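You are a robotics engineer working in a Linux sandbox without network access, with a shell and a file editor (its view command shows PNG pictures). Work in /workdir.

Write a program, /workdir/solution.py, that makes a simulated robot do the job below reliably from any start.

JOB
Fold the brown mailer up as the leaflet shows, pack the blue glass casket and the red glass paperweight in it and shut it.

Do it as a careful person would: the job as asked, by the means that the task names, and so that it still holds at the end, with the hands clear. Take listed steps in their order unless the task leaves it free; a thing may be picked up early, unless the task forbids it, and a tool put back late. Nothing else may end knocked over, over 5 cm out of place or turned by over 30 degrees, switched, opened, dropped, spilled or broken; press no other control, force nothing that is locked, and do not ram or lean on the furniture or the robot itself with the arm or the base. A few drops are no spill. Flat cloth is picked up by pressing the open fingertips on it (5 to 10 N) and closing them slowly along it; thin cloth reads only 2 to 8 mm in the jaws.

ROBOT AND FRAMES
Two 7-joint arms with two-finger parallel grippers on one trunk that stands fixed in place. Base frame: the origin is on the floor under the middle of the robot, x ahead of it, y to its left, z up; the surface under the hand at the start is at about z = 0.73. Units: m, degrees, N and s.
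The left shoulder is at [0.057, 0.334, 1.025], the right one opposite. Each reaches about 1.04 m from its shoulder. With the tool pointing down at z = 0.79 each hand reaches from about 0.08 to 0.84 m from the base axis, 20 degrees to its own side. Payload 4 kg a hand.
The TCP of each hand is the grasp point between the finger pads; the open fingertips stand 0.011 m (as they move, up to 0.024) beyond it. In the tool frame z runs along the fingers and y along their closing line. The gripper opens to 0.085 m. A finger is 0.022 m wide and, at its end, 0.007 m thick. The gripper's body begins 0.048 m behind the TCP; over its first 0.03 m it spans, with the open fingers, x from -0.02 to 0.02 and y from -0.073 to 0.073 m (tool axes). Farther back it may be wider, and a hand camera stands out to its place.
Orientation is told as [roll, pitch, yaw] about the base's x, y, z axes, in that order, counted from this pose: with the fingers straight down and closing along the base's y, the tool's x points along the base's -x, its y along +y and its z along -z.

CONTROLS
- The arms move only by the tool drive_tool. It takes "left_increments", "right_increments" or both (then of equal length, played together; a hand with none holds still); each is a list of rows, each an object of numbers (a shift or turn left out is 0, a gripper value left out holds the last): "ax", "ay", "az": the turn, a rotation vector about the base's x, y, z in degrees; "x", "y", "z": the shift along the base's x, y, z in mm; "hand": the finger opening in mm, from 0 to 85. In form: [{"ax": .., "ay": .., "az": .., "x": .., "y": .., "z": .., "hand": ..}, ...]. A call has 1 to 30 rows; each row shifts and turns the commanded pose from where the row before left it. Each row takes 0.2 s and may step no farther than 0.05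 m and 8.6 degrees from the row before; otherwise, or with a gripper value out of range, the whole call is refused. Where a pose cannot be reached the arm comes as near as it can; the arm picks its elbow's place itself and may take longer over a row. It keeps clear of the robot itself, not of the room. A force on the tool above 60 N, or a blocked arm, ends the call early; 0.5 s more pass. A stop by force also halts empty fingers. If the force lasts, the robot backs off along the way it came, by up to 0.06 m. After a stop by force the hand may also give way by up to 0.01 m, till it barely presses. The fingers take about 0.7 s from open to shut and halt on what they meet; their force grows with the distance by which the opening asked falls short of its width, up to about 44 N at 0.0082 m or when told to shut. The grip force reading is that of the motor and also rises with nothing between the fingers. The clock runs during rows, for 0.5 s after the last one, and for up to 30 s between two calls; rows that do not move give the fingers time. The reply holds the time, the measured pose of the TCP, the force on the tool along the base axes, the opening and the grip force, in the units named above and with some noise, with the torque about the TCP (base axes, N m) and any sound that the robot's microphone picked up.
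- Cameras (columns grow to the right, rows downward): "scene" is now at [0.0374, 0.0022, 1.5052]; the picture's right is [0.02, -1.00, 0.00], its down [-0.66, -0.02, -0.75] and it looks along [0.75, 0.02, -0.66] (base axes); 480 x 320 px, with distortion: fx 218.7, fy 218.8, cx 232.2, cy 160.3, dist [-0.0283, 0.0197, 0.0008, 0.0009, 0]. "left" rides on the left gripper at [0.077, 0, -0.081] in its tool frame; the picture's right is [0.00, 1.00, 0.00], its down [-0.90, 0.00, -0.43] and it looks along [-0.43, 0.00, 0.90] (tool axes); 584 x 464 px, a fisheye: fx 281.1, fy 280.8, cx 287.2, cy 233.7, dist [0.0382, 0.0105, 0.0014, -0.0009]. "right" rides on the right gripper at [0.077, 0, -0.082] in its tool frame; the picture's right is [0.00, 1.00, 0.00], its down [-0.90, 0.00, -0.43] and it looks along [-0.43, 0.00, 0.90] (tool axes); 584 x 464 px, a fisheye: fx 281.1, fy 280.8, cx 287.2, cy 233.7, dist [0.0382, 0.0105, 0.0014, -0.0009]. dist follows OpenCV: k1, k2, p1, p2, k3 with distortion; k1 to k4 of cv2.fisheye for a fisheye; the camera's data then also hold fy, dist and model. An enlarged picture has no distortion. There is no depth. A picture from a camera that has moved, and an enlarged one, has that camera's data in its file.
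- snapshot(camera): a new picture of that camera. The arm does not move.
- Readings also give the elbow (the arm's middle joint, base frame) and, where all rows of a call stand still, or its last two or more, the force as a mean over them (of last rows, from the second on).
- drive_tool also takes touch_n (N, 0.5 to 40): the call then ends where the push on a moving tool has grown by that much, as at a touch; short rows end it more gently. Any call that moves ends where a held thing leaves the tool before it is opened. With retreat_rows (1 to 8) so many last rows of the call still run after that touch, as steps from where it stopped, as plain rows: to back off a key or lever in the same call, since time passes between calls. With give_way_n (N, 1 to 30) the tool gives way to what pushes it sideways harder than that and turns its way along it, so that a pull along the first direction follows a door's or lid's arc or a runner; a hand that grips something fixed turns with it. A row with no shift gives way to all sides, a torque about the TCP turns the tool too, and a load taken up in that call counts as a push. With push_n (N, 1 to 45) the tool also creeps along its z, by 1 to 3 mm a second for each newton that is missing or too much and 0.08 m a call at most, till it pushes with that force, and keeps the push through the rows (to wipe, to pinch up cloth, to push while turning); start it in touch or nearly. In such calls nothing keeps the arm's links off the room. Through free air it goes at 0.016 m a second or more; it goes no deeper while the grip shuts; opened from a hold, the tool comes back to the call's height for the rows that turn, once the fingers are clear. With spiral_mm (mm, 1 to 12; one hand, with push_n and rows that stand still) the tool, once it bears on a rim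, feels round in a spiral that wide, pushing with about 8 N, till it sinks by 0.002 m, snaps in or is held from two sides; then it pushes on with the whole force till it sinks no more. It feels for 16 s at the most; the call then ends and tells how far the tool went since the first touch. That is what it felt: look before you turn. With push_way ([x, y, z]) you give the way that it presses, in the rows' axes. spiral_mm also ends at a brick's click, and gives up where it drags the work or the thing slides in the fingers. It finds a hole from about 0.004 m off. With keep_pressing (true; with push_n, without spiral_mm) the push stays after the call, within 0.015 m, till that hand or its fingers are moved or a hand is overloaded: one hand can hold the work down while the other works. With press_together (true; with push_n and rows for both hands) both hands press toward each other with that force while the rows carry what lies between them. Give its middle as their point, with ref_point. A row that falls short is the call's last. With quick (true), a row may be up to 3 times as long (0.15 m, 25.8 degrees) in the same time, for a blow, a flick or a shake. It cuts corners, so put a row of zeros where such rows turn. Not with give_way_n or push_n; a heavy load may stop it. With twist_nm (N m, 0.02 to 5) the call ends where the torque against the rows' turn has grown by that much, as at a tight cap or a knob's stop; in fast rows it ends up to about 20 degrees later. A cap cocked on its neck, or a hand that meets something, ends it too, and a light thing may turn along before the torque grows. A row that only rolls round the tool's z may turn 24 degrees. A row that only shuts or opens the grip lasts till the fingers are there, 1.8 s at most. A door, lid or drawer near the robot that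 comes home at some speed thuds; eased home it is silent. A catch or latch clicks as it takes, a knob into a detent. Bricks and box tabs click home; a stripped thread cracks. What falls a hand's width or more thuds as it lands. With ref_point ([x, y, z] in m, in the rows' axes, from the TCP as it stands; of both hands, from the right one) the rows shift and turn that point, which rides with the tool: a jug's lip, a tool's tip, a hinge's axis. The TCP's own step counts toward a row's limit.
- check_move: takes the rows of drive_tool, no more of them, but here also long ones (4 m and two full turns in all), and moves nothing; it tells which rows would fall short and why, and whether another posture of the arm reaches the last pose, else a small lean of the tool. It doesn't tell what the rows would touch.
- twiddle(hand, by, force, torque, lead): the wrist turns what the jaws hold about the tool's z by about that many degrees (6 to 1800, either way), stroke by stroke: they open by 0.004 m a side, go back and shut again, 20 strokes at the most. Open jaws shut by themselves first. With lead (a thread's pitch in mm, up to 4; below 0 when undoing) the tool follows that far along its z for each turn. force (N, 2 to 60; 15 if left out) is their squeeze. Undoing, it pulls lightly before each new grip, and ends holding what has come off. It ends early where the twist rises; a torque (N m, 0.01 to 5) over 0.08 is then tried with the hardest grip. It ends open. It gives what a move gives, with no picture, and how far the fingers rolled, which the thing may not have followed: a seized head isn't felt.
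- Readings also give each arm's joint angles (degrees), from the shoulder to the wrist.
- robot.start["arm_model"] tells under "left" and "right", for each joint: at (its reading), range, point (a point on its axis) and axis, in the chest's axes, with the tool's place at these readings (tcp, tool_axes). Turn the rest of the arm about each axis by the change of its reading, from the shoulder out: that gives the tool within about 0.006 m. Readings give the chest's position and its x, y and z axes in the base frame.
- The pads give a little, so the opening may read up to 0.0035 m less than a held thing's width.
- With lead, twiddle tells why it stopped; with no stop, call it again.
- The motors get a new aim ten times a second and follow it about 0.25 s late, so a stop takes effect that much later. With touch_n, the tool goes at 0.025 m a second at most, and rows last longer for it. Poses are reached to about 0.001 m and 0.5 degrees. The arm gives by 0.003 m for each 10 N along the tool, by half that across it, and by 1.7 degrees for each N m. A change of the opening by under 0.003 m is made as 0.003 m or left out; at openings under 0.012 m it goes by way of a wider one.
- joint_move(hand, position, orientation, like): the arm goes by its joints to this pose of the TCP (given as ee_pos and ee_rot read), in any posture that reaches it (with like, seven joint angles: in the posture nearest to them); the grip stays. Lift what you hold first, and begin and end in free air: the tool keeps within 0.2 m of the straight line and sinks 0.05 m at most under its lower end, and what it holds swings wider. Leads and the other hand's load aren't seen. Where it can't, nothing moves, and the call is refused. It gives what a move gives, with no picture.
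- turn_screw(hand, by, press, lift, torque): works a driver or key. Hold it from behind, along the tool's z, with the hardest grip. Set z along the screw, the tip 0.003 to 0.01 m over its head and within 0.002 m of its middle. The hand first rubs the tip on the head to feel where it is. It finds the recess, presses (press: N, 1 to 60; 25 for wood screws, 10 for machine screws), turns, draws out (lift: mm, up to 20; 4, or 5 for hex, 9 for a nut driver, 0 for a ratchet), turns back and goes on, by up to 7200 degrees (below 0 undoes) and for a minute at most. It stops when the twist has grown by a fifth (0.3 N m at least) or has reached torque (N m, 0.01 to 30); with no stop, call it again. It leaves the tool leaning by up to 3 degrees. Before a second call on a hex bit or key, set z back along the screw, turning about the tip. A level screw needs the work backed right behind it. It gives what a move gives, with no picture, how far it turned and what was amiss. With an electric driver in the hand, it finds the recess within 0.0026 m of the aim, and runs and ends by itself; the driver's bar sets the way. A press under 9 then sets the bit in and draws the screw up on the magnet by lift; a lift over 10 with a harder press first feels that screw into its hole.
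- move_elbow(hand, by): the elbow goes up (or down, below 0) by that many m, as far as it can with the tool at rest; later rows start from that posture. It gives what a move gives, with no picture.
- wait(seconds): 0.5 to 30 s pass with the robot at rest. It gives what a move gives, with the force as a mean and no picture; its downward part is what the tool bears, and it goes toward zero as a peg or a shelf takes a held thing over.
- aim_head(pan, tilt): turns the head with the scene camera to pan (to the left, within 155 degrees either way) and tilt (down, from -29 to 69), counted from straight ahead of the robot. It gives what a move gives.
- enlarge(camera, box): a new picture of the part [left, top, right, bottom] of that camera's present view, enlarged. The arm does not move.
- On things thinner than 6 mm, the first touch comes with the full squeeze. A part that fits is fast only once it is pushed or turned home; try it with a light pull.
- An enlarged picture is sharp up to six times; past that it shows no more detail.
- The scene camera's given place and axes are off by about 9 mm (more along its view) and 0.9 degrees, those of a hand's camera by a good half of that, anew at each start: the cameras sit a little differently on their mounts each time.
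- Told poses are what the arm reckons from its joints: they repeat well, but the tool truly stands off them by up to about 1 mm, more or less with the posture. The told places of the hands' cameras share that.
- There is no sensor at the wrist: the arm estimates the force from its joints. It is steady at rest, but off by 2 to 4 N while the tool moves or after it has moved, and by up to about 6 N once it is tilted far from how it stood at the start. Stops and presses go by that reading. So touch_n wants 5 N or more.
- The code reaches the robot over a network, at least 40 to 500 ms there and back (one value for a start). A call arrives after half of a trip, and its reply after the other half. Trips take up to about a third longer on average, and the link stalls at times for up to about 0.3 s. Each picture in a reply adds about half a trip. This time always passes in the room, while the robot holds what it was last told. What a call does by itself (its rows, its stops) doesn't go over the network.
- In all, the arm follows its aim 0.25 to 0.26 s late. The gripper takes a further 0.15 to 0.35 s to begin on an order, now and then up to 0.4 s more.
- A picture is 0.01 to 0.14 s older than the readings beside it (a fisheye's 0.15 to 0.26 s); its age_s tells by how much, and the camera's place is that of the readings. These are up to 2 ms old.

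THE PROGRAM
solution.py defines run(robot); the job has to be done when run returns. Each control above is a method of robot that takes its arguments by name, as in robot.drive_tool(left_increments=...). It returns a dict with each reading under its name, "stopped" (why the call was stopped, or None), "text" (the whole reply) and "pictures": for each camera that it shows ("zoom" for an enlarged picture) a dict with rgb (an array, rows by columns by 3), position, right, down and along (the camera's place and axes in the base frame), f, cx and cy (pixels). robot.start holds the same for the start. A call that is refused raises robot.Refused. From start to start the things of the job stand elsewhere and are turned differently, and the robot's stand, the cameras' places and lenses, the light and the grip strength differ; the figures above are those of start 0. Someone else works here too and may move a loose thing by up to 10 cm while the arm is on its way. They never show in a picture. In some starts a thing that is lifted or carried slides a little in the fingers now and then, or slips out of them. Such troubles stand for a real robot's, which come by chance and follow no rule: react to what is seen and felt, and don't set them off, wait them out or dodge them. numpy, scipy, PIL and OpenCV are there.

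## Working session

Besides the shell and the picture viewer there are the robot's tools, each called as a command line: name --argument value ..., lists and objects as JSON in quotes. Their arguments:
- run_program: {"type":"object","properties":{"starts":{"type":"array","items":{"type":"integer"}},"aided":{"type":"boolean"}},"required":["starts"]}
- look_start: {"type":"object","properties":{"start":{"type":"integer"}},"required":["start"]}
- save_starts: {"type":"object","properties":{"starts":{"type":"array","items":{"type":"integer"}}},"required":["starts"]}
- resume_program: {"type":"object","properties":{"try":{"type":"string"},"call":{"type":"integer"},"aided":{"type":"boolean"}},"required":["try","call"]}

Start 0 reads:
time_s: 0.0
left_ee_pos: [0.4592, 0.2915, 1.0685]
left_ee_rot: [0.0, -0.1, 0.0]
left_ft_force: [0.0, 0.0, 0.0]
left_torque: [0.0, 0.0, 0.0]
left_gripper_width: 0.0851
left_gripper_force: 0.1
left_joint angles: [-40.4, 26.2, -70.2, 86.5, 24.7, 84.5, 149.8]
left_elbow: [0.1911, 0.454, 1.4048]
right_ee_pos: [0.4559, -0.5925, 1.0512]
right_ee_rot: [0.0, 0.0, 0.0]
right_ft_force: [0.0, 0.0, 0.0]
right_torque: [0.0, 0.0, 0.0]
right_gripper_width: 0.0851
right_gripper_force: 0.1
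right_joint angles: [-14.8, 24.2, 29.7, 77.1, -11.8, 81.7, -135.9]
right_elbow: [0.2281, -0.381, 1.407]
chest position: [-0.0, -0.0001, 1.0247]
chest axes: [[1.0, 0.0, 0.0], [0.0, 1.0, 0.0], [0.0, 0.0, 1.0]]
head pan, tilt: [1.3, 41.6]
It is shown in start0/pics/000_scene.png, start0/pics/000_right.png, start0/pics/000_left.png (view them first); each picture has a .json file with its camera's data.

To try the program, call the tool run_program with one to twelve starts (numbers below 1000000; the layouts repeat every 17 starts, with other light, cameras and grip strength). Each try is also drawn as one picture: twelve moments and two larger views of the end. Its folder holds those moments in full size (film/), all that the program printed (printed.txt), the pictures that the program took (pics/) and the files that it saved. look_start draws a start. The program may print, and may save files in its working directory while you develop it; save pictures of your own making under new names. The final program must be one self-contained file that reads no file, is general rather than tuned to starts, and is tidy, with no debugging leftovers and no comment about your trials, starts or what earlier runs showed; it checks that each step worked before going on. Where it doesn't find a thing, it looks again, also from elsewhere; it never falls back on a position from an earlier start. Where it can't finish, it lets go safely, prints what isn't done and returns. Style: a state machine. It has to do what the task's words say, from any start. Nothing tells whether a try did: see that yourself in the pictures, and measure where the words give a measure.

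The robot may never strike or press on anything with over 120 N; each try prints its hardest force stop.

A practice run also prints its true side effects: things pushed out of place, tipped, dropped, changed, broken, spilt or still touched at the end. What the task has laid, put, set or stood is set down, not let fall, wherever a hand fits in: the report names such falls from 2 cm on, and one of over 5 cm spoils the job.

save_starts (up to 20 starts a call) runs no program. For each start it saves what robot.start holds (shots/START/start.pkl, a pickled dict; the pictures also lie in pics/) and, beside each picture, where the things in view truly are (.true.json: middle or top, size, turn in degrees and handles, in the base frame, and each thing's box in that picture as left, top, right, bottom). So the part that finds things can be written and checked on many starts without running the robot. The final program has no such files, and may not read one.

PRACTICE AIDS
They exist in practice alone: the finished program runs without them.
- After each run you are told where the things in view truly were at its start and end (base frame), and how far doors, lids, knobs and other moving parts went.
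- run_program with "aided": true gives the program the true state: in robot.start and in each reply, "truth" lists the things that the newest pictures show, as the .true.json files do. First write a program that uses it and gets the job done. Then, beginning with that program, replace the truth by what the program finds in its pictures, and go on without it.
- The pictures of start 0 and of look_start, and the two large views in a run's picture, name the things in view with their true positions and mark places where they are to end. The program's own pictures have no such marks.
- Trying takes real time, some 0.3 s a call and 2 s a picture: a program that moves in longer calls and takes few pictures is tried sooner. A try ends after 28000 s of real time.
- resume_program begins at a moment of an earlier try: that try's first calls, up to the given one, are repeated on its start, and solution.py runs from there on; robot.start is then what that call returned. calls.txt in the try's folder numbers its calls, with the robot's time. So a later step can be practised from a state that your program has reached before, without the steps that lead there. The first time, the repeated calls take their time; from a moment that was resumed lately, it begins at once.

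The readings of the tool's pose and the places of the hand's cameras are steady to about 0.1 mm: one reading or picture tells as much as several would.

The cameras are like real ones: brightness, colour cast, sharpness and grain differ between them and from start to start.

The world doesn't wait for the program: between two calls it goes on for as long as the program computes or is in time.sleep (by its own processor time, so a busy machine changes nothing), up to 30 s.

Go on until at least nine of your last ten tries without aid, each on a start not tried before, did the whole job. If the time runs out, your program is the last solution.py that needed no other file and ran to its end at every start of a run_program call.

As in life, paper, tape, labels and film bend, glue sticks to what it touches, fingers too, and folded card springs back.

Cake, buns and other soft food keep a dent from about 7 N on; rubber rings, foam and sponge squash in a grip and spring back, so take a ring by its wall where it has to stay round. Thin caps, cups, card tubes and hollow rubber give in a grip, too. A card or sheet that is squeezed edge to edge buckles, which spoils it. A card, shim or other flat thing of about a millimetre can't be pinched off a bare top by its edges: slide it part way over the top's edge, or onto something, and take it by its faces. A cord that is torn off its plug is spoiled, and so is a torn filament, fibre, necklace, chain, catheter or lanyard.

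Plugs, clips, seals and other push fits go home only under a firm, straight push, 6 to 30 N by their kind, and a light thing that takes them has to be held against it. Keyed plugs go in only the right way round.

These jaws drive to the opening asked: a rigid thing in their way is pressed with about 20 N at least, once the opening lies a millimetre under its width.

```bash
cd /workdir; ls -laR . | head -50; cat start0/pics/*.json; nproc; free -g; python3 -c "import cv2, scipy, numpy; print(cv2.__version__, scipy.__version__, numpy.__version__)"
```

```text
.:
total 16
drwxr-xr-x  4 agent agent 4096 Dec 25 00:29 .
drwxr-xr-x 22 root  root  4096 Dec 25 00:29 ..
drwxr-xr-x  2 agent agent 4096 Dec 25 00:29 pics
drwxr-xr-x  3 agent agent 4096 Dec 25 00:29 start0

./pics:
total 8
drwxr-xr-x 2 agent agent 4096 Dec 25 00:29 .
drwxr-xr-x 4 agent agent 4096 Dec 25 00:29 ..

./start0:
total 12
drwxr-xr-x 3 agent agent 4096 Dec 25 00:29 .
drwxr-xr-x 4 agent agent 4096 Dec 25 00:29 ..
drwxr-xr-x 2 agent agent 4096 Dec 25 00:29 pics

./start0/pics:
total 1032
drwxr-xr-x 2 agent agent   4096 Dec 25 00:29 .
drwxr-xr-x 3 agent agent   4096 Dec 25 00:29 ..
-rw-r--r-- 1 agent agent    270 Jan  1  1970 000_left.json
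-rw-r--r-- 1 agent agent 378074 Jan  1  1970 000_left.png
-rw-r--r-- 1 agent agent    274 Jan  1  1970 000_right.json
-rw-r--r-- 1 agent agent 406271 Jan  1  1970 000_right.png
-rw-r--r-- 1 agent agent    276 Jan  1  1970 000_scene.json
-rw-r--r-- 1 agent agent 243307 Jan  1  1970 000_scene.png
{"position": [0.3822, 0.2902, 1.1479], "right": [-0.0008, 1.0, -0.0006], "down": [0.902, 0.001, 0.4317], "along": [0.4317, -0.0003, -0.902], "f": 281.1, "cx": 287.2, "cy": 233.7, "fy": 280.8, "dist": [0.0382, 0.0105, 0.0014, -0.0009], "model": "fisheye", "age_s": 0.166}{"position": [0.3799, -0.5936, 1.1332], "right": [-0.0014, 1.0, -0.0008], "down": [0.9027, 0.0016, 0.4305], "along": [0.4305, -0.0001, -0.9027], "f": 281.1, "cx": 287.2, "cy": 233.7, "fy": 280.8, "dist": [0.0382, 0.0105, 0.0014, -0.0009], "model": "fisheye", "age_s": 0.172}{"position": [0.0374, 0.0022, 1.5052], "right": [0.0235, -0.9997, 0.0], "down": [-0.6639, -0.0156, -0.7477], "along": [0.7475, 0.0176, -0.6641], "f": 218.7, "cx": 232.2, "cy": 160.3, "fy": 218.8, "dist": [-0.0283, 0.0197, 0.0008, 0.0009, 0], "model": "radial", "age_s": 0.027}2
               total        used        free      shared  buff/cache   available
Mem:               3           0           3           0           0           3
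Swap:              0           0           0
4.12.0 1.16.1 2.3.5
```

View /workdir/start0/pics/000_scene.png

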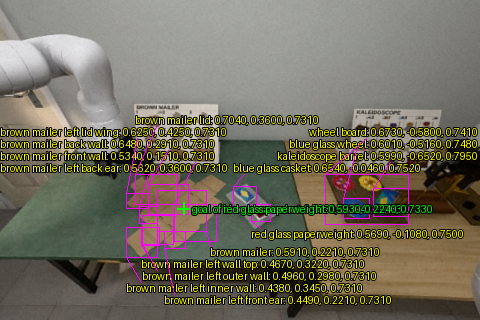

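View /workdir/start0/pics/000_right.png

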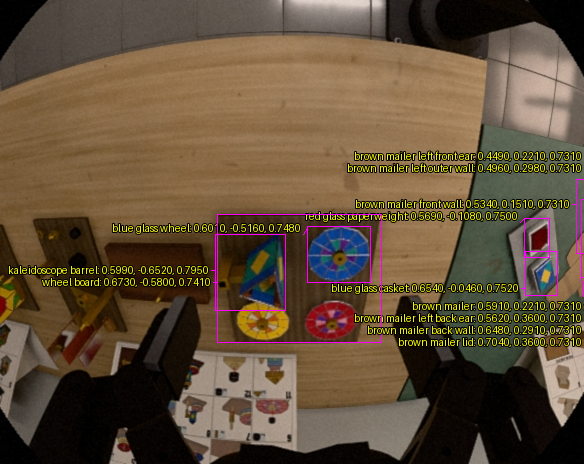

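View /workdir/start0/pics/000_left.png

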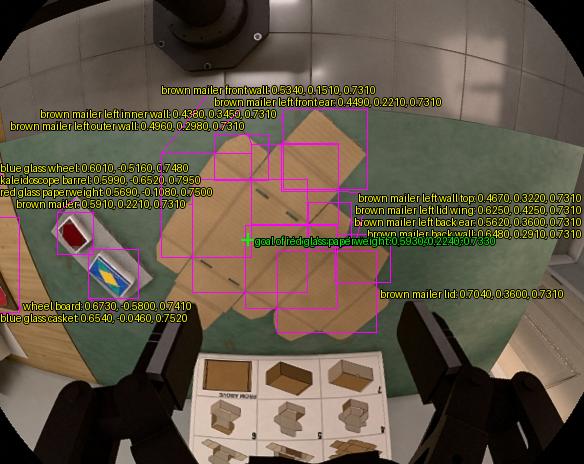

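save_starts --starts '[0,1,2,3,4,5,6,7,8,9,10,11,12,13,14,15,16]'

```text
shots/0: start.pkl, pics/000_scene.true.json, pics/000_right.true.json, pics/000_left.true.json
shots/1: start.pkl, pics/000_scene.true.json, pics/000_right.true.json, pics/000_left.true.json
shots/2: start.pkl, pics/000_scene.true.json, pics/000_right.true.json, pics/000_left.true.json
shots/3: start.pkl, pics/000_scene.true.json, pics/000_right.true.json, pics/000_left.true.json
shots/4: start.pkl, pics/000_scene.true.json, pics/000_right.true.json, pics/000_left.true.json
shots/5: start.pkl, pics/000_scene.true.json, pics/000_right.true.json, pics/000_left.true.json
shots/6: start.pkl, pics/000_scene.true.json, pics/000_right.true.json, pics/000_left.true.json
shots/7: start.pkl, pics/000_scene.true.json, pics/000_right.true.json, pics/000_left.true.json
shots/8: start.pkl, pics/000_scene.true.json, pics/000_right.true.json, pics/000_left.true.json
shots/9: start.pkl, pics/000_scene.true.json, pics/000_right.true.json, pics/000_left.true.json
shots/10: start.pkl, pics/000_scene.true.json, pics/000_right.true.json, pics/000_left.true.json
shots/11: start.pkl, pics/000_scene.true.json, pics/000_right.true.json, pics/000_left.true.json
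shots/12: start.pkl, pics/000_scene.true.json, pics/000_right.true.json, pics/000_left.true.json
shots/13: start.pkl, pics/000_scene.true.json, pics/000_right.true.json, pics/000_left.true.json
shots/14: start.pkl, pics/000_scene.true.json, pics/000_right.true.json, pics/000_left.true.json
shots/15: start.pkl, pics/000_scene.true.json, pics/000_right.true.json, pics/000_left.true.json
shots/16: start.pkl, pics/000_scene.true.json, pics/000_right.true.json, pics/000_left.true.json
```

```bash
cd /workdir; ls shots/0 shots/0/pics; for f in shots/0/pics/*.true.json; do echo $f; cat $f; echo; done; python3 -c "
import pickle
s=pickle.load(open('shots/0/start.pkl','rb'))
for k,v in s.items():
    if k=='pictures':
        for c,p in v.items(): print(c,{a:(b if a!='rgb' else b.shape) for a,b in p.items()})
    else: print(k,':',v)
"
```

```text
shots/0:
pics
start.pkl

shots/0/pics:
000_left.json
000_left.png
000_left.true.json
000_right.json
000_right.png
000_right.true.json
000_scene.json
000_scene.png
000_scene.true.json
shots/0/pics/000_left.true.json
{"time_s": 0.0, "things": [{"name": "brown mailer", "centre": [0.591, 0.221, 0.731], "size": [0.176, 0.113, 0.003], "yaw": -39.0, "tilt": 0, "foot_top_z": [0.73, 0.733], "box": [192, 179, 307, 292]}, {"name": "blue glass casket", "centre": [0.654, -0.046, 0.752], "size": [0.054, 0.086, 0.024], "yaw": -48.0, "tilt": 0, "foot_top_z": [0.74, 0.764], "box": [88, 249, 138, 298]}, {"name": "brown mailer inside", "top": [0.593, 0.224, 0.733], "size": [0.132, 0.086], "yaw": -39.0}, {"name": "red glass paperweight", "centre": [0.569, -0.108, 0.75], "size": [0.06, 0.053, 0.021], "yaw": -150.0, "tilt": 0, "foot_top_z": [0.74, 0.761], "box": [57, 212, 93, 254]}, {"name": "kaleidoscope barrel", "centre": [0.599, -0.652, 0.795], "size":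 [0.09, 0.063, 0.11], "yaw": -82.0, "tilt": 0, "foot_top_z": [0.74, 0.85], "box": [-53, 231, -38, 261]}, {"name": "brown mailer left wall top", "centre": [0.467, 0.322, 0.731], "moves": "turns", "axis": [0.63, 0.78, 0.0], "pivot": [0.47, 0.32, 0.731], "now": 0.0, "shut_open": [90.0, 0.0], "box": [281, 143, 338, 191]}, {"name": "brown mailer left outer wall", "centre": [0.496, 0.298, 0.731], "moves": "turns", "axis": [0.63, 0.78, 0.0], "pivot": [0.522, 0.277, 0.731], "now": -0.0, "shut_open": [90.0, 0.0], "box": [251, 144, 338, 224]}, {"name": "brown mailer left inner wall", "centre": [0.438, 0.345, 0.731], "handles": [[0.418, 0.361, 0.731]], "moves": "turns", "axis": [0.63, 0.78, 0.0], "pivot": [0.464, 0.324, 0.731], "now": 0.0, "shut_open": [90.0, 0.0], "box": [283, 109, 367, 189]}, {"name": "brown mailer left front ear", "centre": [0.449, 0.221, 0.731], "handles": [[0.437, 0.237, 0.731]], "moves": "turns", "axis": [0.63, 0.78, 0.0], "pivot": [0.467, 0.204, 0.731], "now": -0.0, "shut_open": [90.0, 0.0], "box": [214, 134, 268, 180]}, {"name": "blue glass wheel", "centre": [0.601, -0.516, 0.748], "size": [0.104, 0.104, 0.016], "yaw": 90.0, "tilt": 0, "foot_top_z": [0.74, 0.756], "box": [-39, 225, -15, 262]}, {"name": "brown mailer left back ear", "centre": [0.562, 0.36, 0.731], "handles": [[0.544, 0.369, 0.731]], "moves": "turns", "axis": [0.63, 0.78, 0.0], "pivot": [0.582, 0.345, 0.731], "now": 0.0, "shut_open": [90.0, 0.0], "box": [308, 202, 351, 247]}, {"name": "brown mailer front wall", "centre": [0.534, 0.151, 0.731], "moves": "turns", "axis": [-0.78, 0.63, 0.0], "pivot": [0.555, 0.177, 0.731], "now": 0.0, "shut_open": [90.0, 0.0], "box": [161, 153, 251, 257]}, {"name": "wheel board", "centre": [0.673, -0.58, 0.741], "size": [0.25, 0.275, 0.022], "yaw": -90.0, "tilt":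 0, "foot_top_z": [0.73, 0.752], "box": [-53, 217, 19, 312]}, {"name": "brown mailer back wall", "centre": [0.648, 0.291, 0.731], "moves": "turns", "axis": [0.78, -0.63, 0.0], "pivot": [0.626, 0.265, 0.731], "now": -0.0, "shut_open": [90.0, 0.0], "box": [245, 225, 337, 308]}, {"name": "brown mailer left lid wing", "centre": [0.625, 0.425, 0.731], "handles": [[0.612, 0.449, 0.731]], "moves": "turns", "axis": [0.63, 0.78, 0.0], "pivot": [0.643, 0.408, 0.731], "now": 0.0, "shut_open": [90.0, 0.0], "box": [335, 242, 390, 282]}, {"name": "brown mailer lid", "centre": [0.704, 0.36, 0.731], "moves": "turns", "axis": [0.78, -0.63, 0.0], "pivot": [0.669, 0.318, 0.731], "now": -0.0, "shut_open": [90.0, 0.0], "box": [277, 251, 376, 332]}]}
shots/0/pics/000_right.true.json
{"time_s": 0.0, "things": [{"name": "brown mailer", "centre": [0.591, 0.221, 0.731], "size": [0.176, 0.113, 0.003], "yaw": -39.0, "tilt": 0, "foot_top_z": [0.73, 0.733], "box": [581, 199, 626, 277]}, {"name": "blue glass casket", "centre": [0.654, -0.046, 0.752], "size": [0.054, 0.086, 0.024], "yaw": -48.0, "tilt": 0, "foot_top_z": [0.74, 0.764], "box": [525, 251, 557, 295]}, {"name": "brown mailer inside", "top": [0.593, 0.224, 0.733], "size": [0.132, 0.086], "yaw": -39.0}, {"name": "red glass paperweight", "centre": [0.569, -0.108, 0.75], "size": [0.06, 0.053, 0.021], "yaw": -150.0, "tilt": 0, "foot_top_z": [0.74, 0.761], "box": [524, 218, 549, 257]}, {"name": "kaleidoscope barrel", "centre": [0.599, -0.652, 0.795], "size": [0.09, 0.063, 0.11], "yaw": -82.0, "tilt": 0, "foot_top_z": [0.74, 0.85], "box": [215, 234, 285, 310]}, {"name": "brown mailer left wall top", "centre": [0.467, 0.322, 0.731], "moves": "turns", "axis": [0.63, 0.78, 0.0], "pivot": [0.47, 0.32, 0.731], "now": 0.0, "shut_open": [90.0, 0.0]}, {"name":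 "brown mailer left outer wall", "centre": [0.496, 0.298, 0.731], "moves": "turns", "axis": [0.63, 0.78, 0.0], "pivot": [0.522, 0.277, 0.731], "now": -0.0, "shut_open": [90.0, 0.0], "box": [622, 198, 627, 231]}, {"name": "brown mailer left inner wall", "centre": [0.438, 0.345, 0.731], "handles": [[0.418, 0.361, 0.731]], "moves": "turns", "axis": [0.63, 0.78, 0.0], "pivot": [0.464, 0.324, 0.731], "now": 0.0, "shut_open": [90.0, 0.0]}, {"name": "brown mailer left front ear", "centre": [0.449, 0.221, 0.731], "handles": [[0.437, 0.237, 0.731]], "moves": "turns", "axis": [0.63, 0.78, 0.0], "pivot": [0.467, 0.204, 0.731], "now": -0.0, "shut_open": [90.0, 0.0], "box": [617, 178, 627, 205]}, {"name": "blue glass wheel", "centre": [0.601, -0.516, 0.748], "size": [0.104, 0.104, 0.016], "yaw": 90.0, "tilt": 0, "foot_top_z": [0.74, 0.756], "box": [307, 226, 370, 282]}, {"name": "brown mailer left back ear", "centre": [0.562, 0.36, 0.731], "handles": [[0.544, 0.369, 0.731]], "moves": "turns", "axis": [0.63, 0.78, 0.0], "pivot": [0.582, 0.345, 0.731], "now": 0.0, "shut_open": [90.0, 0.0], "box": [626, 230, 627, 239]}, {"name": "brown mailer front wall", "centre": [0.534, 0.151, 0.731], "moves": "turns", "axis": [-0.78, 0.63, 0.0], "pivot": [0.555, 0.177, 0.731], "now": 0.0, "shut_open": [90.0, 0.0], "box": [576, 179, 622, 253]}, {"name": "wheel board", "centre": [0.673, -0.58, 0.741], "size": [0.25, 0.275, 0.022], "yaw": -90.0, "tilt": 0, "foot_top_z": [0.73, 0.752], "box": [217, 214, 381, 342]}, {"name": "brown mailer back wall", "centre": [0.648, 0.291, 0.731], "moves": "turns", "axis": [0.78, -0.63, 0.0], "pivot": [0.626, 0.265, 0.731], "now": -0.0, "shut_open": [90.0, 0.0], "box": [588, 231, 627, 288]}, {"name": "brown mailer left lid wing", "centre": [0.625, 0.425, 0.731], "handles":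 [[0.612, 0.449, 0.731]], "moves": "turns", "axis": [0.63, 0.78, 0.0], "pivot": [0.643, 0.408, 0.731], "now": 0.0, "shut_open": [90.0, 0.0]}, {"name": "brown mailer lid", "centre": [0.704, 0.36, 0.731], "moves": "turns", "axis": [0.78, -0.63, 0.0], "pivot": [0.669, 0.318, 0.731], "now": -0.0, "shut_open": [90.0, 0.0], "box": [593, 247, 627, 303]}]}
shots/0/pics/000_scene.true.json
{"time_s": 0.0, "things": [{"name": "brown mailer", "centre": [0.591, 0.221, 0.731], "size": [0.176, 0.113, 0.003], "yaw": -39.0, "tilt": 0, "foot_top_z": [0.73, 0.733], "box": [157, 190, 206, 231]}, {"name": "blue glass casket", "centre": [0.654, -0.046, 0.752], "size": [0.054, 0.086, 0.024], "yaw": -48.0, "tilt": 0, "foot_top_z": [0.74, 0.764], "box": [233, 186, 256, 206]}, {"name": "brown mailer inside", "top": [0.593, 0.224, 0.733], "size": [0.132, 0.086], "yaw": -39.0}, {"name": "red glass paperweight", "centre": [0.569, -0.108, 0.75], "size": [0.06, 0.053, 0.021], "yaw": -150.0, "tilt": 0, "foot_top_z": [0.74, 0.761], "box": [251, 204, 270, 221]}, {"name": "kaleidoscope barrel", "centre": [0.599, -0.652, 0.795], "size": [0.09, 0.063, 0.11], "yaw": -82.0, "tilt": 0, "foot_top_z": [0.74, 0.85], "box": [373, 188, 408, 216]}, {"name": "brown mailer left wall top", "centre": [0.467, 0.322, 0.731], "moves": "turns", "axis": [0.63, 0.78, 0.0], "pivot": [0.47, 0.32, 0.731], "now": 0.0, "shut_open": [90.0, 0.0], "box": [141, 227, 159, 245]}, {"name": "brown mailer left outer wall", "centre": [0.496, 0.298, 0.731], "moves": "turns", "axis": [0.63, 0.78, 0.0], "pivot": [0.522, 0.277, 0.731], "now": -0.0, "shut_open": [90.0, 0.0], "box": [142, 215, 173, 244]}, {"name": "brown mailer left inner wall", "centre": [0.438, 0.345, 0.731], "handles": [[0.418, 0.361, 0.731]], "moves": "turns", "axis": [0.63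, 0.78, 0.0], "pivot": [0.464, 0.324, 0.731], "now": 0.0, "shut_open": [90.0, 0.0], "box": [126, 227, 157, 257]}, {"name": "brown mailer left front ear", "centre": [0.449, 0.221, 0.731], "handles": [[0.437, 0.237, 0.731]], "moves": "turns", "axis": [0.63, 0.78, 0.0], "pivot": [0.467, 0.204, 0.731], "now": -0.0, "shut_open": [90.0, 0.0], "box": [164, 231, 185, 248]}, {"name": "blue glass wheel", "centre": [0.601, -0.516, 0.748], "size": [0.104, 0.104, 0.016], "yaw": 90.0, "tilt": 0, "foot_top_z": [0.74, 0.756], "box": [343, 198, 369, 218]}, {"name": "brown mailer left back ear", "centre": [0.562, 0.36, 0.731], "handles": [[0.544, 0.369, 0.731]], "moves": "turns", "axis": [0.63, 0.78, 0.0], "pivot": [0.582, 0.345, 0.731], "now": 0.0, "shut_open": [90.0, 0.0], "box": [139, 206, 157, 223]}, {"name": "brown mailer front wall", "centre": [0.534, 0.151, 0.731], "moves": "turns", "axis": [-0.78, 0.63, 0.0], "pivot": [0.555, 0.177, 0.731], "now": 0.0, "shut_open": [90.0, 0.0], "box": [174, 204, 216, 241]}, {"name": "wheel board", "centre": [0.673, -0.58, 0.741], "size": [0.25, 0.275, 0.022], "yaw": -90.0, "tilt": 0, "foot_top_z": [0.73, 0.752], "box": [325, 174, 408, 224]}, {"name": "brown mailer back wall", "centre": [0.648, 0.291, 0.731], "moves": "turns", "axis": [0.78, -0.63, 0.0], "pivot": [0.626, 0.265, 0.731], "now": -0.0, "shut_open": [90.0, 0.0], "box": [148, 184, 188, 214]}, {"name": "brown mailer left lid wing", "centre": [0.625, 0.425, 0.731], "handles": [[0.612, 0.449, 0.731]], "moves": "turns", "axis": [0.63, 0.78, 0.0], "pivot": [0.643, 0.408, 0.731], "now": 0.0, "shut_open": [90.0, 0.0], "box": [126, 193, 148, 208]}, {"name": "brown mailer lid", "centre": [0.704, 0.36, 0.731], "moves": "turns", "axis": [0.78, -0.63, 0.0], "pivot": [0.669, 0.318, 0.731], "now": -0.0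, "shut_open": [90.0, 0.0], "box": [135, 174, 177, 204]}]}
stopped : None
text : time_s: 0.0
left_ee_pos: [0.4592, 0.2915, 1.0685]
left_ee_rot: [0.0, -0.1, 0.0]
left_ft_force: [0.0, 0.0, 0.0]
left_torque: [0.0, 0.0, 0.0]
left_gripper_width: 0.0851
left_gripper_force: 0.1
left_joint angles: [-40.4, 26.2, -70.2, 86.5, 24.7, 84.5, 149.8]
left_elbow: [0.1911, 0.454, 1.4048]
right_ee_pos: [0.4559, -0.5925, 1.0512]
right_ee_rot: [0.0, 0.0, 0.0]
right_ft_force: [0.0, 0.0, 0.0]
right_torque: [0.0, 0.0, 0.0]
right_gripper_width: 0.0851
right_gripper_force: 0.1
right_joint angles: [-14.8, 24.2, 29.7, 77.1, -11.8, 81.7, -135.9]
right_elbow: [0.2281, -0.381, 1.407]
chest position: [-0.0, -0.0001, 1.0247]
chest axes: [[1.0, 0.0, 0.0], [0.0, 1.0, 0.0], [0.0, 0.0, 1.0]]
head pan, tilt: [1.3, 41.6]
time_s : 0.0
left_ee_pos : [0.4592, 0.2915, 1.0685]
left_ee_rot : [0.0, -0.1, 0.0]
left_ft_force : [0.0, 0.0, 0.0]
left_torque : [0.0, 0.0, 0.0]
left_gripper_width : 0.0851
left_gripper_force : 0.1
left_joint angles : [-40.4, 26.2, -70.2, 86.5, 24.7, 84.5, 149.8]
left_elbow : [0.1911, 0.454, 1.4048]
right_ee_pos : [0.4559, -0.5925, 1.0512]
right_ee_rot : [0.0, 0.0, 0.0]
right_ft_force : [0.0, 0.0, 0.0]
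right_torque : [0.0, 0.0, 0.0]
right_gripper_width : 0.0851
right_gripper_force : 0.1
right_joint angles : [-14.8, 24.2, 29.7, 77.1, -11.8, 81.7, -135.9]
right_elbow : [0.2281, -0.381, 1.407]
chest position : [-0.0, -0.0001, 1.0247]
chest axes : [[1.0, 0.0, 0.0], [0.0, 1.0, 0.0], [0.0, 0.0, 1.0]]
head pan, tilt : [1.3, 41.6]
scene {'position': array([0.0374, 0.0022, 1.5052]), 'right': array([ 0.0235, -0.9997,  0.    ]), 'down': array([-0.6639, -0.0156, -0.7477]), 'along': array([ 0.7475,  0.0176, -0.6641]), 'f': 218.7, 'cx': 232.2, 'cy': 160.3, 'fy': 218.8, 'dist': array([-0.0283,  0.0197,  0.0008,  0.0009,  0.    ]), 'model': 'radial', 'age_s': 0.027, 'rgb': (320, 480, 3)}
right {'position': array([ 0.3799, -0.5936,  1.1332]), 'right': array([-1.4e-03,  1.0e+00, -8.0e-04]), 'down': array([0.9027, 0.0016, 0.4305]), 'along': array([ 4.305e-01, -1.000e-04, -9.027e-01]), 'f': 281.1, 'cx': 287.2, 'cy': 233.7, 'fy': 280.8, 'dist': array([ 0.0382,  0.0105,  0.0014, -0.0009]), 'model': 'fisheye', 'age_s': 0.172, 'rgb': (464, 584, 3)}
left {'position': array([0.3822, 0.2902, 1.1479]), 'right': array([-8.e-04,  1.e+00, -6.e-04]), 'down': array([0.902 , 0.001 , 0.4317]), 'along': array([ 4.317e-01, -3.000e-04, -9.020e-01]), 'f': 281.1, 'cx': 287.2, 'cy': 233.7, 'fy': 280.8, 'dist': array([ 0.0382,  0.0105,  0.0014, -0.0009]), 'model': 'fisheye', 'age_s': 0.166, 'rgb': (464, 584, 3)}
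arm_model : {'left': {'at': [-40.44, 26.19, -70.22, 86.51, 24.67, 84.49, 149.75], 'range': [[-175.0, 175.0], [-126.0, 126.0], [-175.0, 175.0], [2.0, 145.0], [-175.0, 175.0], [-117.0, 117.0], [-175.0, 175.0]], 'point': [[0.06, 0.33, -0.1284], [0.0565, 0.3341, 0.0], [0.1231, 0.3992, 0.1888], [0.191, 0.4543, 0.3802], [0.3677, 0.3447, 0.3632], [0.4587, 0.2915, 0.3532], [0.4589, 0.2912, 0.1857]], 'axis': [[0.0, 0.0, -1.0], [-0.6486, 0.7611, 0.0], [0.336, 0.2863, 0.8973], [0.4232, 0.8052, -0.4154], [0.8603, -0.5009, -0.0944], [0.5032, 0.8642, 0.0002], [0.0015, -0.0007, -1.0]], 'slides': [False, False, False, False, False, False, False], 'tcp': [0.4591, 0.2911, 0.0437], 'tool_axes': [[-1.0, -0.0006, -0.0015], [-0.0006, 1.0, -0.0007], [0.0015, -0.0007, -1.0]]}, 'right': {'at': [-14.82, 24.22, 29.71, 77.13, -11.82, 81.67, -135.91], 'range': [[-175.0, 175.0], [-126.0, 126.0], [-175.0, 175.0], [2.0, 145.0], [-175.0, 175.0], [-117.0, 117.0], [-175.0, 175.0]], 'point': [[0.06, -0.33, -0.1284], [0.0586, -0.3352, 0.0], [0.1404, -0.3634, 0.1919], [0.2281, -0.3809, 0.3824], [0.3805, -0.5197, 0.3511], [0.456, -0.5924, 0.3358], [0.4561, -0.5925, 0.1683]], 'axis': [[0.0, 0.0, 1.0], [0.2558, 0.9667, 0.0], [-0.3966, 0.105, -0.912], [0.6591, 0.724, -0.2033], [-0.7113, 0.688, 0.1443], [0.6952, 0.7188, -0.0005], [-0.0001, 0.0008, 1.0]], 'slides': [False, False, False, False, False, False, False], 'tcp': [0.4561, -0.5926, 0.0263], 'tool_axes': [[-1.0, -0.0008, -0.0001], [-0.0008, 1.0, -0.0008], [0.0001, -0.0008, -1.0]]}}
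```

View /workdir/shots/0/pics/000_left.png

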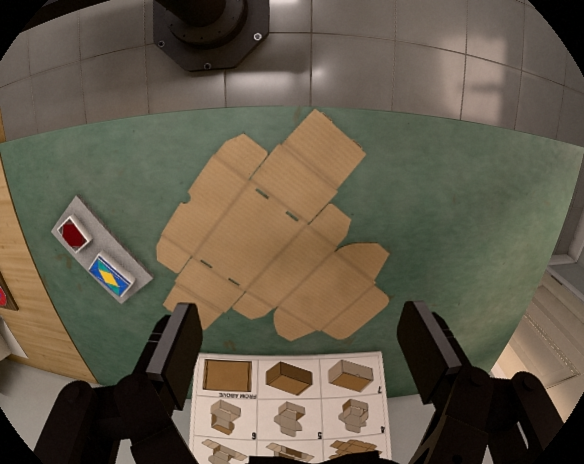

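```bash
cd /workdir; mkdir -p tmp; cat > tmp/overview.py <<'E'
import json, pickle, cv2, numpy as np
for cam in ['scene','left','right']:
    ims=[]
    for i in range(17):
        im=cv2.imread(f'shots/{i}/pics/000_{cam}.png')
        im=cv2.resize(im,(480,int(480*im.shape[0]/im.shape[1])))
        cv2.putText(im,str(i),(10,30),0,1,(0,255,255),2)
        ims.append(im)
    ims+= [ims[0]*0]*3
    cv2.imwrite(f'tmp/ov_{cam}.png',np.vstack([np.hstack(ims[r*4:r*4+4]) for r in range(5)]))
for i in range(17):
    T={}
    for cam in ['scene','left','right']:
        for t in json.load(open(f'shots/{i}/pics/000_{cam}.true.json'))['things']: T[t['name']]=t
    s=pickle.load(open(f'shots/{i}/start.pkl','rb'))
    print('---',i,s['left_ee_pos'],s['right_ee_pos'],s['head pan, tilt'],s['chest position'])
    for n,t in T.items():
        if n in('brown mailer','brown mailer inside') or 'casket' in n or 'paperw' in n: print('  ',n,t.get('centre',t.get('top')),t['size'],t['yaw'],t.get('foot_top_z'))
    print('  ',[n.replace('brown mailer','') for n in T])
E
python3 tmp/overview.py
```

```text
--- 0 [0.4592, 0.2915, 1.0685] [0.4559, -0.5925, 1.0512] [1.3, 41.6] [-0.0, -0.0001, 1.0247]
   brown mailer [0.591, 0.221, 0.731] [0.176, 0.113, 0.003] -39.0 [0.73, 0.733]
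   blue glass casket [0.654, -0.046, 0.752] [0.054, 0.086, 0.024] -48.0 [0.74, 0.764]
   brown mailer inside [0.593, 0.224, 0.733] [0.132, 0.086] -39.0 None
   red glass paperweight [0.569, -0.108, 0.75] [0.06, 0.053, 0.021] -150.0 [0.74, 0.761]
   ['', 'blue glass casket', ' inside', 'red glass paperweight', 'kaleidoscope barrel', ' left wall top', ' left outer wall', ' left inner wall', ' left front ear', 'blue glass wheel', ' left back ear', ' front wall', 'wheel board', ' back wall', ' left lid wing', ' lid']
--- 1 [0.5065, 0.3698, 0.9682] [0.4502, -0.5974, 1.1] [22.7, 44.3] [-0.0002, 0.0002, 1.0249]
   brown mailer [0.595, 0.282, 0.731] [0.176, 0.113, 0.003] -95.0 [0.73, 0.733]
   blue glass casket [0.717, -0.137, 0.752] [0.054, 0.086, 0.024] 73.0 [0.74, 0.764]
   brown mailer inside [0.599, 0.281, 0.733] [0.132, 0.086] -95.0 None
   red glass paperweight [0.813, -0.178, 0.75] [0.06, 0.053, 0.021] -29.0 [0.74, 0.761]
   ['', 'blue glass casket', ' inside', 'red glass paperweight', ' left front ear', ' front wall', ' left outer wall', ' left wall top', ' left inner wall', ' left back ear', ' right front ear', ' back wall', ' right outer wall', ' right wall top', ' right back ear', ' left lid wing']
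--- 2 [0.5296, 0.1222, 1.0165] [0.5406, -0.3178, 0.9641] [-21.9, 49.5] [0.0002, -0.0002, 1.0247]
   brown mailer [0.585, 0.074, 0.731] [0.176, 0.113, 0.003] -53.0 [0.73, 0.733]
   blue glass casket [0.665, -0.267, 0.752] [0.054, 0.086, 0.024] 1.0 [0.74, 0.764]
   brown mailer inside [0.588, 0.077, 0.733] [0.132, 0.086] -53.0 None
   red glass paperweight [0.656, -0.372, 0.75] [0.06, 0.053, 0.021] -101.0 [0.74, 0.761]
   ['', 'blue glass casket', ' inside', 'red glass paperweight', 'order board', ' left outer wall', ' left front ear', ' left wall top', ' front wall', ' left back ear', ' left inner wall', ' back wall', ' right front ear', ' right outer wall', ' left lid wing', ' lid']
--- 3 [0.5116, 0.3633, 0.9829] [0.4846, -0.5449, 0.9945] [-0.6, 64.1] [0.0, -0.0001, 1.0248]
   brown mailer [0.572, 0.324, 0.731] [0.176, 0.113, 0.003] -46.0 [0.73, 0.733]
   blue glass casket [0.517, -0.082, 0.752] [0.054, 0.086, 0.024] 109.0 [0.74, 0.764]
   brown mailer inside [0.575, 0.327, 0.733] [0.132, 0.086] -46.0 None
   red glass paperweight [0.62, -0.06, 0.75] [0.06, 0.053, 0.021] 7.0 [0.74, 0.761]
   ['', 'blue glass casket', ' inside', 'red glass paperweight', 'kaleidoscope barrel', ' left outer wall', ' left front ear', ' left wall top', ' front wall', ' left back ear', 'blue glass wheel', ' back wall', ' left inner wall', ' right outer wall', ' right front ear', ' left lid wing']
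--- 4 [0.5406, 0.4628, 0.9882] [0.376, -0.0074, 1.0478] [11.6, 58.7] [0.0, 0.0001, 1.025]
   brown mailer [0.431, 0.278, 0.731] [0.176, 0.113, 0.003] -77.0 [0.73, 0.733]
   blue glass casket [0.533, -0.076, 0.752] [0.054, 0.086, 0.024] -72.0 [0.74, 0.764]
   brown mailer inside [0.435, 0.279, 0.733] [0.132, 0.086] -77.0 None
   red glass paperweight [0.43, -0.098, 0.75] [0.06, 0.053, 0.021] -174.0 [0.74, 0.761]
   ['', 'blue glass casket', ' inside', 'red glass paperweight', ' left lid wing', ' left back ear', ' left wall top', ' left outer wall', ' left inner wall', ' lid', ' back wall', ' tuck flap', 'order board', ' right inner wall', ' left front ear', ' right wall top']
--- 5 [0.573, 0.372, 0.9697] [0.445, -0.1156, 1.0471] [0.2, 56.9] [0.0001, 0.0001, 1.0247]
   brown mailer [0.465, 0.213, 0.731] [0.176, 0.113, 0.003] -93.0 [0.73, 0.733]
   blue glass casket [0.581, -0.246, 0.752] [0.054, 0.086, 0.024] -134.0 [0.74, 0.764]
   brown mailer inside [0.469, 0.213, 0.733] [0.132, 0.086] -93.0 None
   red glass paperweight [0.513, -0.166, 0.75] [0.06, 0.053, 0.021] 124.0 [0.74, 0.761]
   ['', 'blue glass casket', ' inside', 'red glass paperweight', ' left back ear', ' left wall top', ' left lid wing', ' left inner wall', ' left outer wall', ' back wall', ' lid', ' left front ear', ' tuck flap', ' right inner wall', 'order board', ' front wall']
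--- 6 [0.5128, 0.2749, 0.9834] [0.3294, -0.5505, 1.0514] [1.2, 49.7] [0.0, 0.0, 1.0249]
   brown mailer [0.606, 0.174, 0.731] [0.176, 0.113, 0.003] -123.0 [0.73, 0.733]
   blue glass casket [0.627, -0.112, 0.752] [0.054, 0.086, 0.024] 64.0 [0.74, 0.764]
   brown mailer inside [0.61, 0.172, 0.733] [0.132, 0.086] -123.0 None
   red glass paperweight [0.716, -0.167, 0.75] [0.06, 0.053, 0.021] -38.0 [0.74, 0.761]
   ['', 'blue glass casket', ' inside', 'red glass paperweight', ' front wall', ' left front ear', ' right front ear', ' left outer wall', ' left wall top', ' right outer wall', ' left inner wall', ' back wall', ' left back ear', ' right wall top', ' right back ear', ' right inner wall']
--- 7 [0.4898, 0.2351, 1.0428] [0.4787, -0.2577, 1.0261] [-9.1, 59.8] [0.0, 0.0001, 1.0249]
   brown mailer [0.461, 0.137, 0.731] [0.176, 0.113, 0.003] -113.0 [0.73, 0.733]
   blue glass casket [0.501, -0.147, 0.752] [0.054, 0.086, 0.024] -4.0 [0.74, 0.764]
   brown mailer inside [0.465, 0.136, 0.733] [0.132, 0.086] -113.0 None
   red glass paperweight [0.484, -0.251, 0.75] [0.06, 0.053, 0.021] -106.0 [0.74, 0.761]
   ['', 'blue glass casket', ' inside', 'red glass paperweight', 'order board', ' left outer wall', ' left wall top', ' left front ear', ' left inner wall', ' left back ear', ' front wall', ' back wall', ' left lid wing', ' right inner wall', ' lid', ' right outer wall']
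--- 8 [0.5034, 0.3551, 0.9866] [0.4629, -0.5807, 1.0307] [14.0, 56.9] [0.0001, -0.0, 1.0246]
   brown mailer [0.593, 0.281, 0.731] [0.176, 0.113, 0.003] -57.0 [0.73, 0.733]
   blue glass casket [0.686, -0.049, 0.752] [0.054, 0.086, 0.024] 11.0 [0.74, 0.764]
   brown mailer inside [0.597, 0.283, 0.733] [0.132, 0.086] -57.0 None
   red glass paperweight [0.695, -0.153, 0.75] [0.06, 0.053, 0.021] -91.0 [0.74, 0.761]
   ['', 'blue glass casket', ' inside', 'red glass paperweight', ' left outer wall', ' left front ear', ' left wall top', ' left inner wall', ' left back ear', ' front wall', ' back wall', 'kaleidoscope barrel', ' left lid wing', ' right front ear', ' right outer wall', 'blue glass wheel']
--- 9 [0.5077, 0.3085, 0.9651] [0.5258, -0.1364, 1.0226] [5.2, 54.8] [0.0, 0.0, 1.0247]
   brown mailer [0.509, 0.243, 0.731] [0.176, 0.113, 0.003] -107.0 [0.73, 0.733]
   blue glass casket [0.517, -0.1, 0.752] [0.054, 0.086, 0.024] 105.0 [0.74, 0.764]
   brown mailer inside [0.512, 0.242, 0.733] [0.132, 0.086] -107.0 None
   red glass paperweight [0.621, -0.083, 0.75] [0.06, 0.053, 0.021] 3.0 [0.74, 0.761]
   ['', 'blue glass casket', ' inside', 'red glass paperweight', ' left outer wall', ' left front ear', ' front wall', ' left wall top', ' left back ear', ' back wall', ' left inner wall', 'order board', ' right front ear', ' right outer wall', ' left lid wing', ' right back ear']
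--- 10 [0.5202, 0.1572, 0.9816] [0.4842, -0.2468, 1.0724] [-11.8, 58.2] [0.0, -0.0001, 1.0248]
   brown mailer [0.472, 0.171, 0.731] [0.176, 0.113, 0.003] -88.0 [0.73, 0.733]
   blue glass casket [0.527, -0.222, 0.752] [0.054, 0.086, 0.024] 30.0 [0.74, 0.764]
   brown mailer inside [0.476, 0.171, 0.733] [0.132, 0.086] -88.0 None
   red glass paperweight [0.57, -0.318, 0.75] [0.06, 0.053, 0.021] -72.0 [0.74, 0.761]
   ['', 'blue glass casket', ' inside', 'red glass paperweight', ' back wall', ' right back ear', ' right outer wall', ' lid', ' left back ear', ' front wall', ' left outer wall', ' right wall top', ' right lid wing', ' right front ear', ' left lid wing', ' left wall top']
--- 11 [0.4904, 0.2331, 1.0395] [0.5269, -0.1303, 1.0015] [1.5, 58.8] [-0.0, -0.0, 1.0246]
   brown mailer [0.403, 0.205, 0.731] [0.176, 0.113, 0.003] -86.0 [0.73, 0.733]
   blue glass casket [0.549, -0.255, 0.752] [0.054, 0.086, 0.024] -157.0 [0.74, 0.764]
   brown mailer inside [0.407, 0.205, 0.733] [0.132, 0.086] -86.0 None
   red glass paperweight [0.518, -0.155, 0.75] [0.06, 0.053, 0.021] 101.0 [0.74, 0.761]
   ['', 'blue glass casket', ' inside', 'red glass paperweight', 'order board', ' back wall', ' left back ear', ' lid', ' right inner wall', ' left lid wing', ' right back ear', ' left outer wall', ' right wall top', ' right lid wing', ' left wall top', ' right outer wall']
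--- 12 [0.5683, 0.3468, 1.0054] [0.5137, -0.176, 1.0456] [-1.2, 58.0] [-0.0002, 0.0001, 1.0248]
   brown mailer [0.455, 0.185, 0.731] [0.176, 0.113, 0.003] -91.0 [0.73, 0.733]
   blue glass casket [0.563, -0.206, 0.752] [0.054, 0.086, 0.024] -166.0 [0.74, 0.764]
   brown mailer inside [0.459, 0.185, 0.733] [0.132, 0.086] -91.0 None
   red glass paperweight [0.549, -0.102, 0.75] [0.06, 0.053, 0.021] 92.0 [0.74, 0.761]
   ['', 'blue glass casket', ' inside', 'red glass paperweight', ' left back ear', ' left lid wing', ' left wall top', ' left inner wall', ' left outer wall', 'order board', ' back wall', ' lid', ' left front ear', 'mailer leaflet', ' tuck flap', ' right inner wall']
--- 13 [0.516, 0.3555, 1.0268] [0.5167, -0.1694, 1.029] [-4.5, 51.4] [0.0, 0.0, 1.0248]
   brown mailer [0.621, 0.246, 0.731] [0.176, 0.113, 0.003] -56.0 [0.73, 0.733]
   blue glass casket [0.663, -0.1, 0.752] [0.054, 0.086, 0.024] 22.0 [0.74, 0.764]
   brown mailer inside [0.625, 0.248, 0.733] [0.132, 0.086] -56.0 None
   red glass paperweight [0.692, -0.201, 0.75] [0.06, 0.053, 0.021] -80.0 [0.74, 0.761]
   ['', 'blue glass casket', ' inside', 'red glass paperweight', ' left wall top', ' left outer wall', ' left inner wall', ' left front ear', ' left back ear', 'order board', ' front wall', ' back wall', ' left lid wing', ' lid', ' right front ear', ' right outer wall']
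--- 14 [0.5146, 0.1752, 0.9643] [0.5765, -0.3943, 0.965] [-18.4, 63.4] [0.0, -0.0001, 1.0249]
   brown mailer [0.399, 0.079, 0.731] [0.176, 0.113, 0.003] -58.0 [0.73, 0.733]
   blue glass casket [0.539, -0.22, 0.752] [0.054, 0.086, 0.024] -71.0 [0.74, 0.764]
   brown mailer inside [0.403, 0.081, 0.733] [0.132, 0.086] -58.0 None
   red glass paperweight [0.437, -0.245, 0.75] [0.06, 0.053, 0.021] -173.0 [0.74, 0.761]
   ['', 'blue glass casket', ' inside', 'red glass paperweight', ' lid', ' back wall', ' left lid wing', ' left back ear', ' tuck flap', ' right lid wing', ' right back ear', 'order board', ' left outer wall', ' left wall top', ' right outer wall', ' left inner wall']
--- 15 [0.4987, 0.216, 1.0036] [0.5175, -0.1664, 0.9901] [5.7, 53.4] [-0.0002, 0.0, 1.0248]
   brown mailer [0.583, 0.133, 0.732] [0.176, 0.113, 0.003] -115.0 [0.73, 0.733]
   blue glass casket [0.677, -0.206, 0.752] [0.054, 0.086, 0.024] -84.0 [0.74, 0.764]
   brown mailer inside [0.587, 0.132, 0.733] [0.132, 0.086] -115.0 None
   red glass paperweight [0.572, -0.206, 0.75] [0.06, 0.053, 0.021] 174.0 [0.74, 0.761]
   ['', 'blue glass casket', ' inside', 'red glass paperweight', ' front wall', ' left front ear', 'order board', ' right inner wall', ' right wall top', ' left outer wall', ' right front ear', ' left wall top', ' right outer wall', ' right back ear', ' left inner wall', ' back wall']
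--- 16 [0.5199, 0.1559, 1.0016] [0.4825, -0.2495, 1.0189] [-19.3, 58.5] [-0.0, 0.0002, 1.0248]
   brown mailer [0.631, 0.063, 0.731] [0.176, 0.113, 0.003] 38.0 [0.73, 0.733]
   blue glass casket [0.618, -0.272, 0.752] [0.054, 0.086, 0.024] -128.0 [0.74, 0.764]
   brown mailer inside [0.628, 0.066, 0.733] [0.132, 0.086] 38.0 None
   red glass paperweight [0.543, -0.198, 0.75] [0.06, 0.053, 0.021] 130.0 [0.74, 0.761]
   ['', 'blue glass casket', ' inside', 'red glass paperweight', ' lid', ' back wall', ' left lid wing', ' left back ear', ' tuck flap', 'order board', ' right lid wing', ' right back ear', ' left outer wall', ' left wall top', ' right outer wall', ' left inner wall']
```

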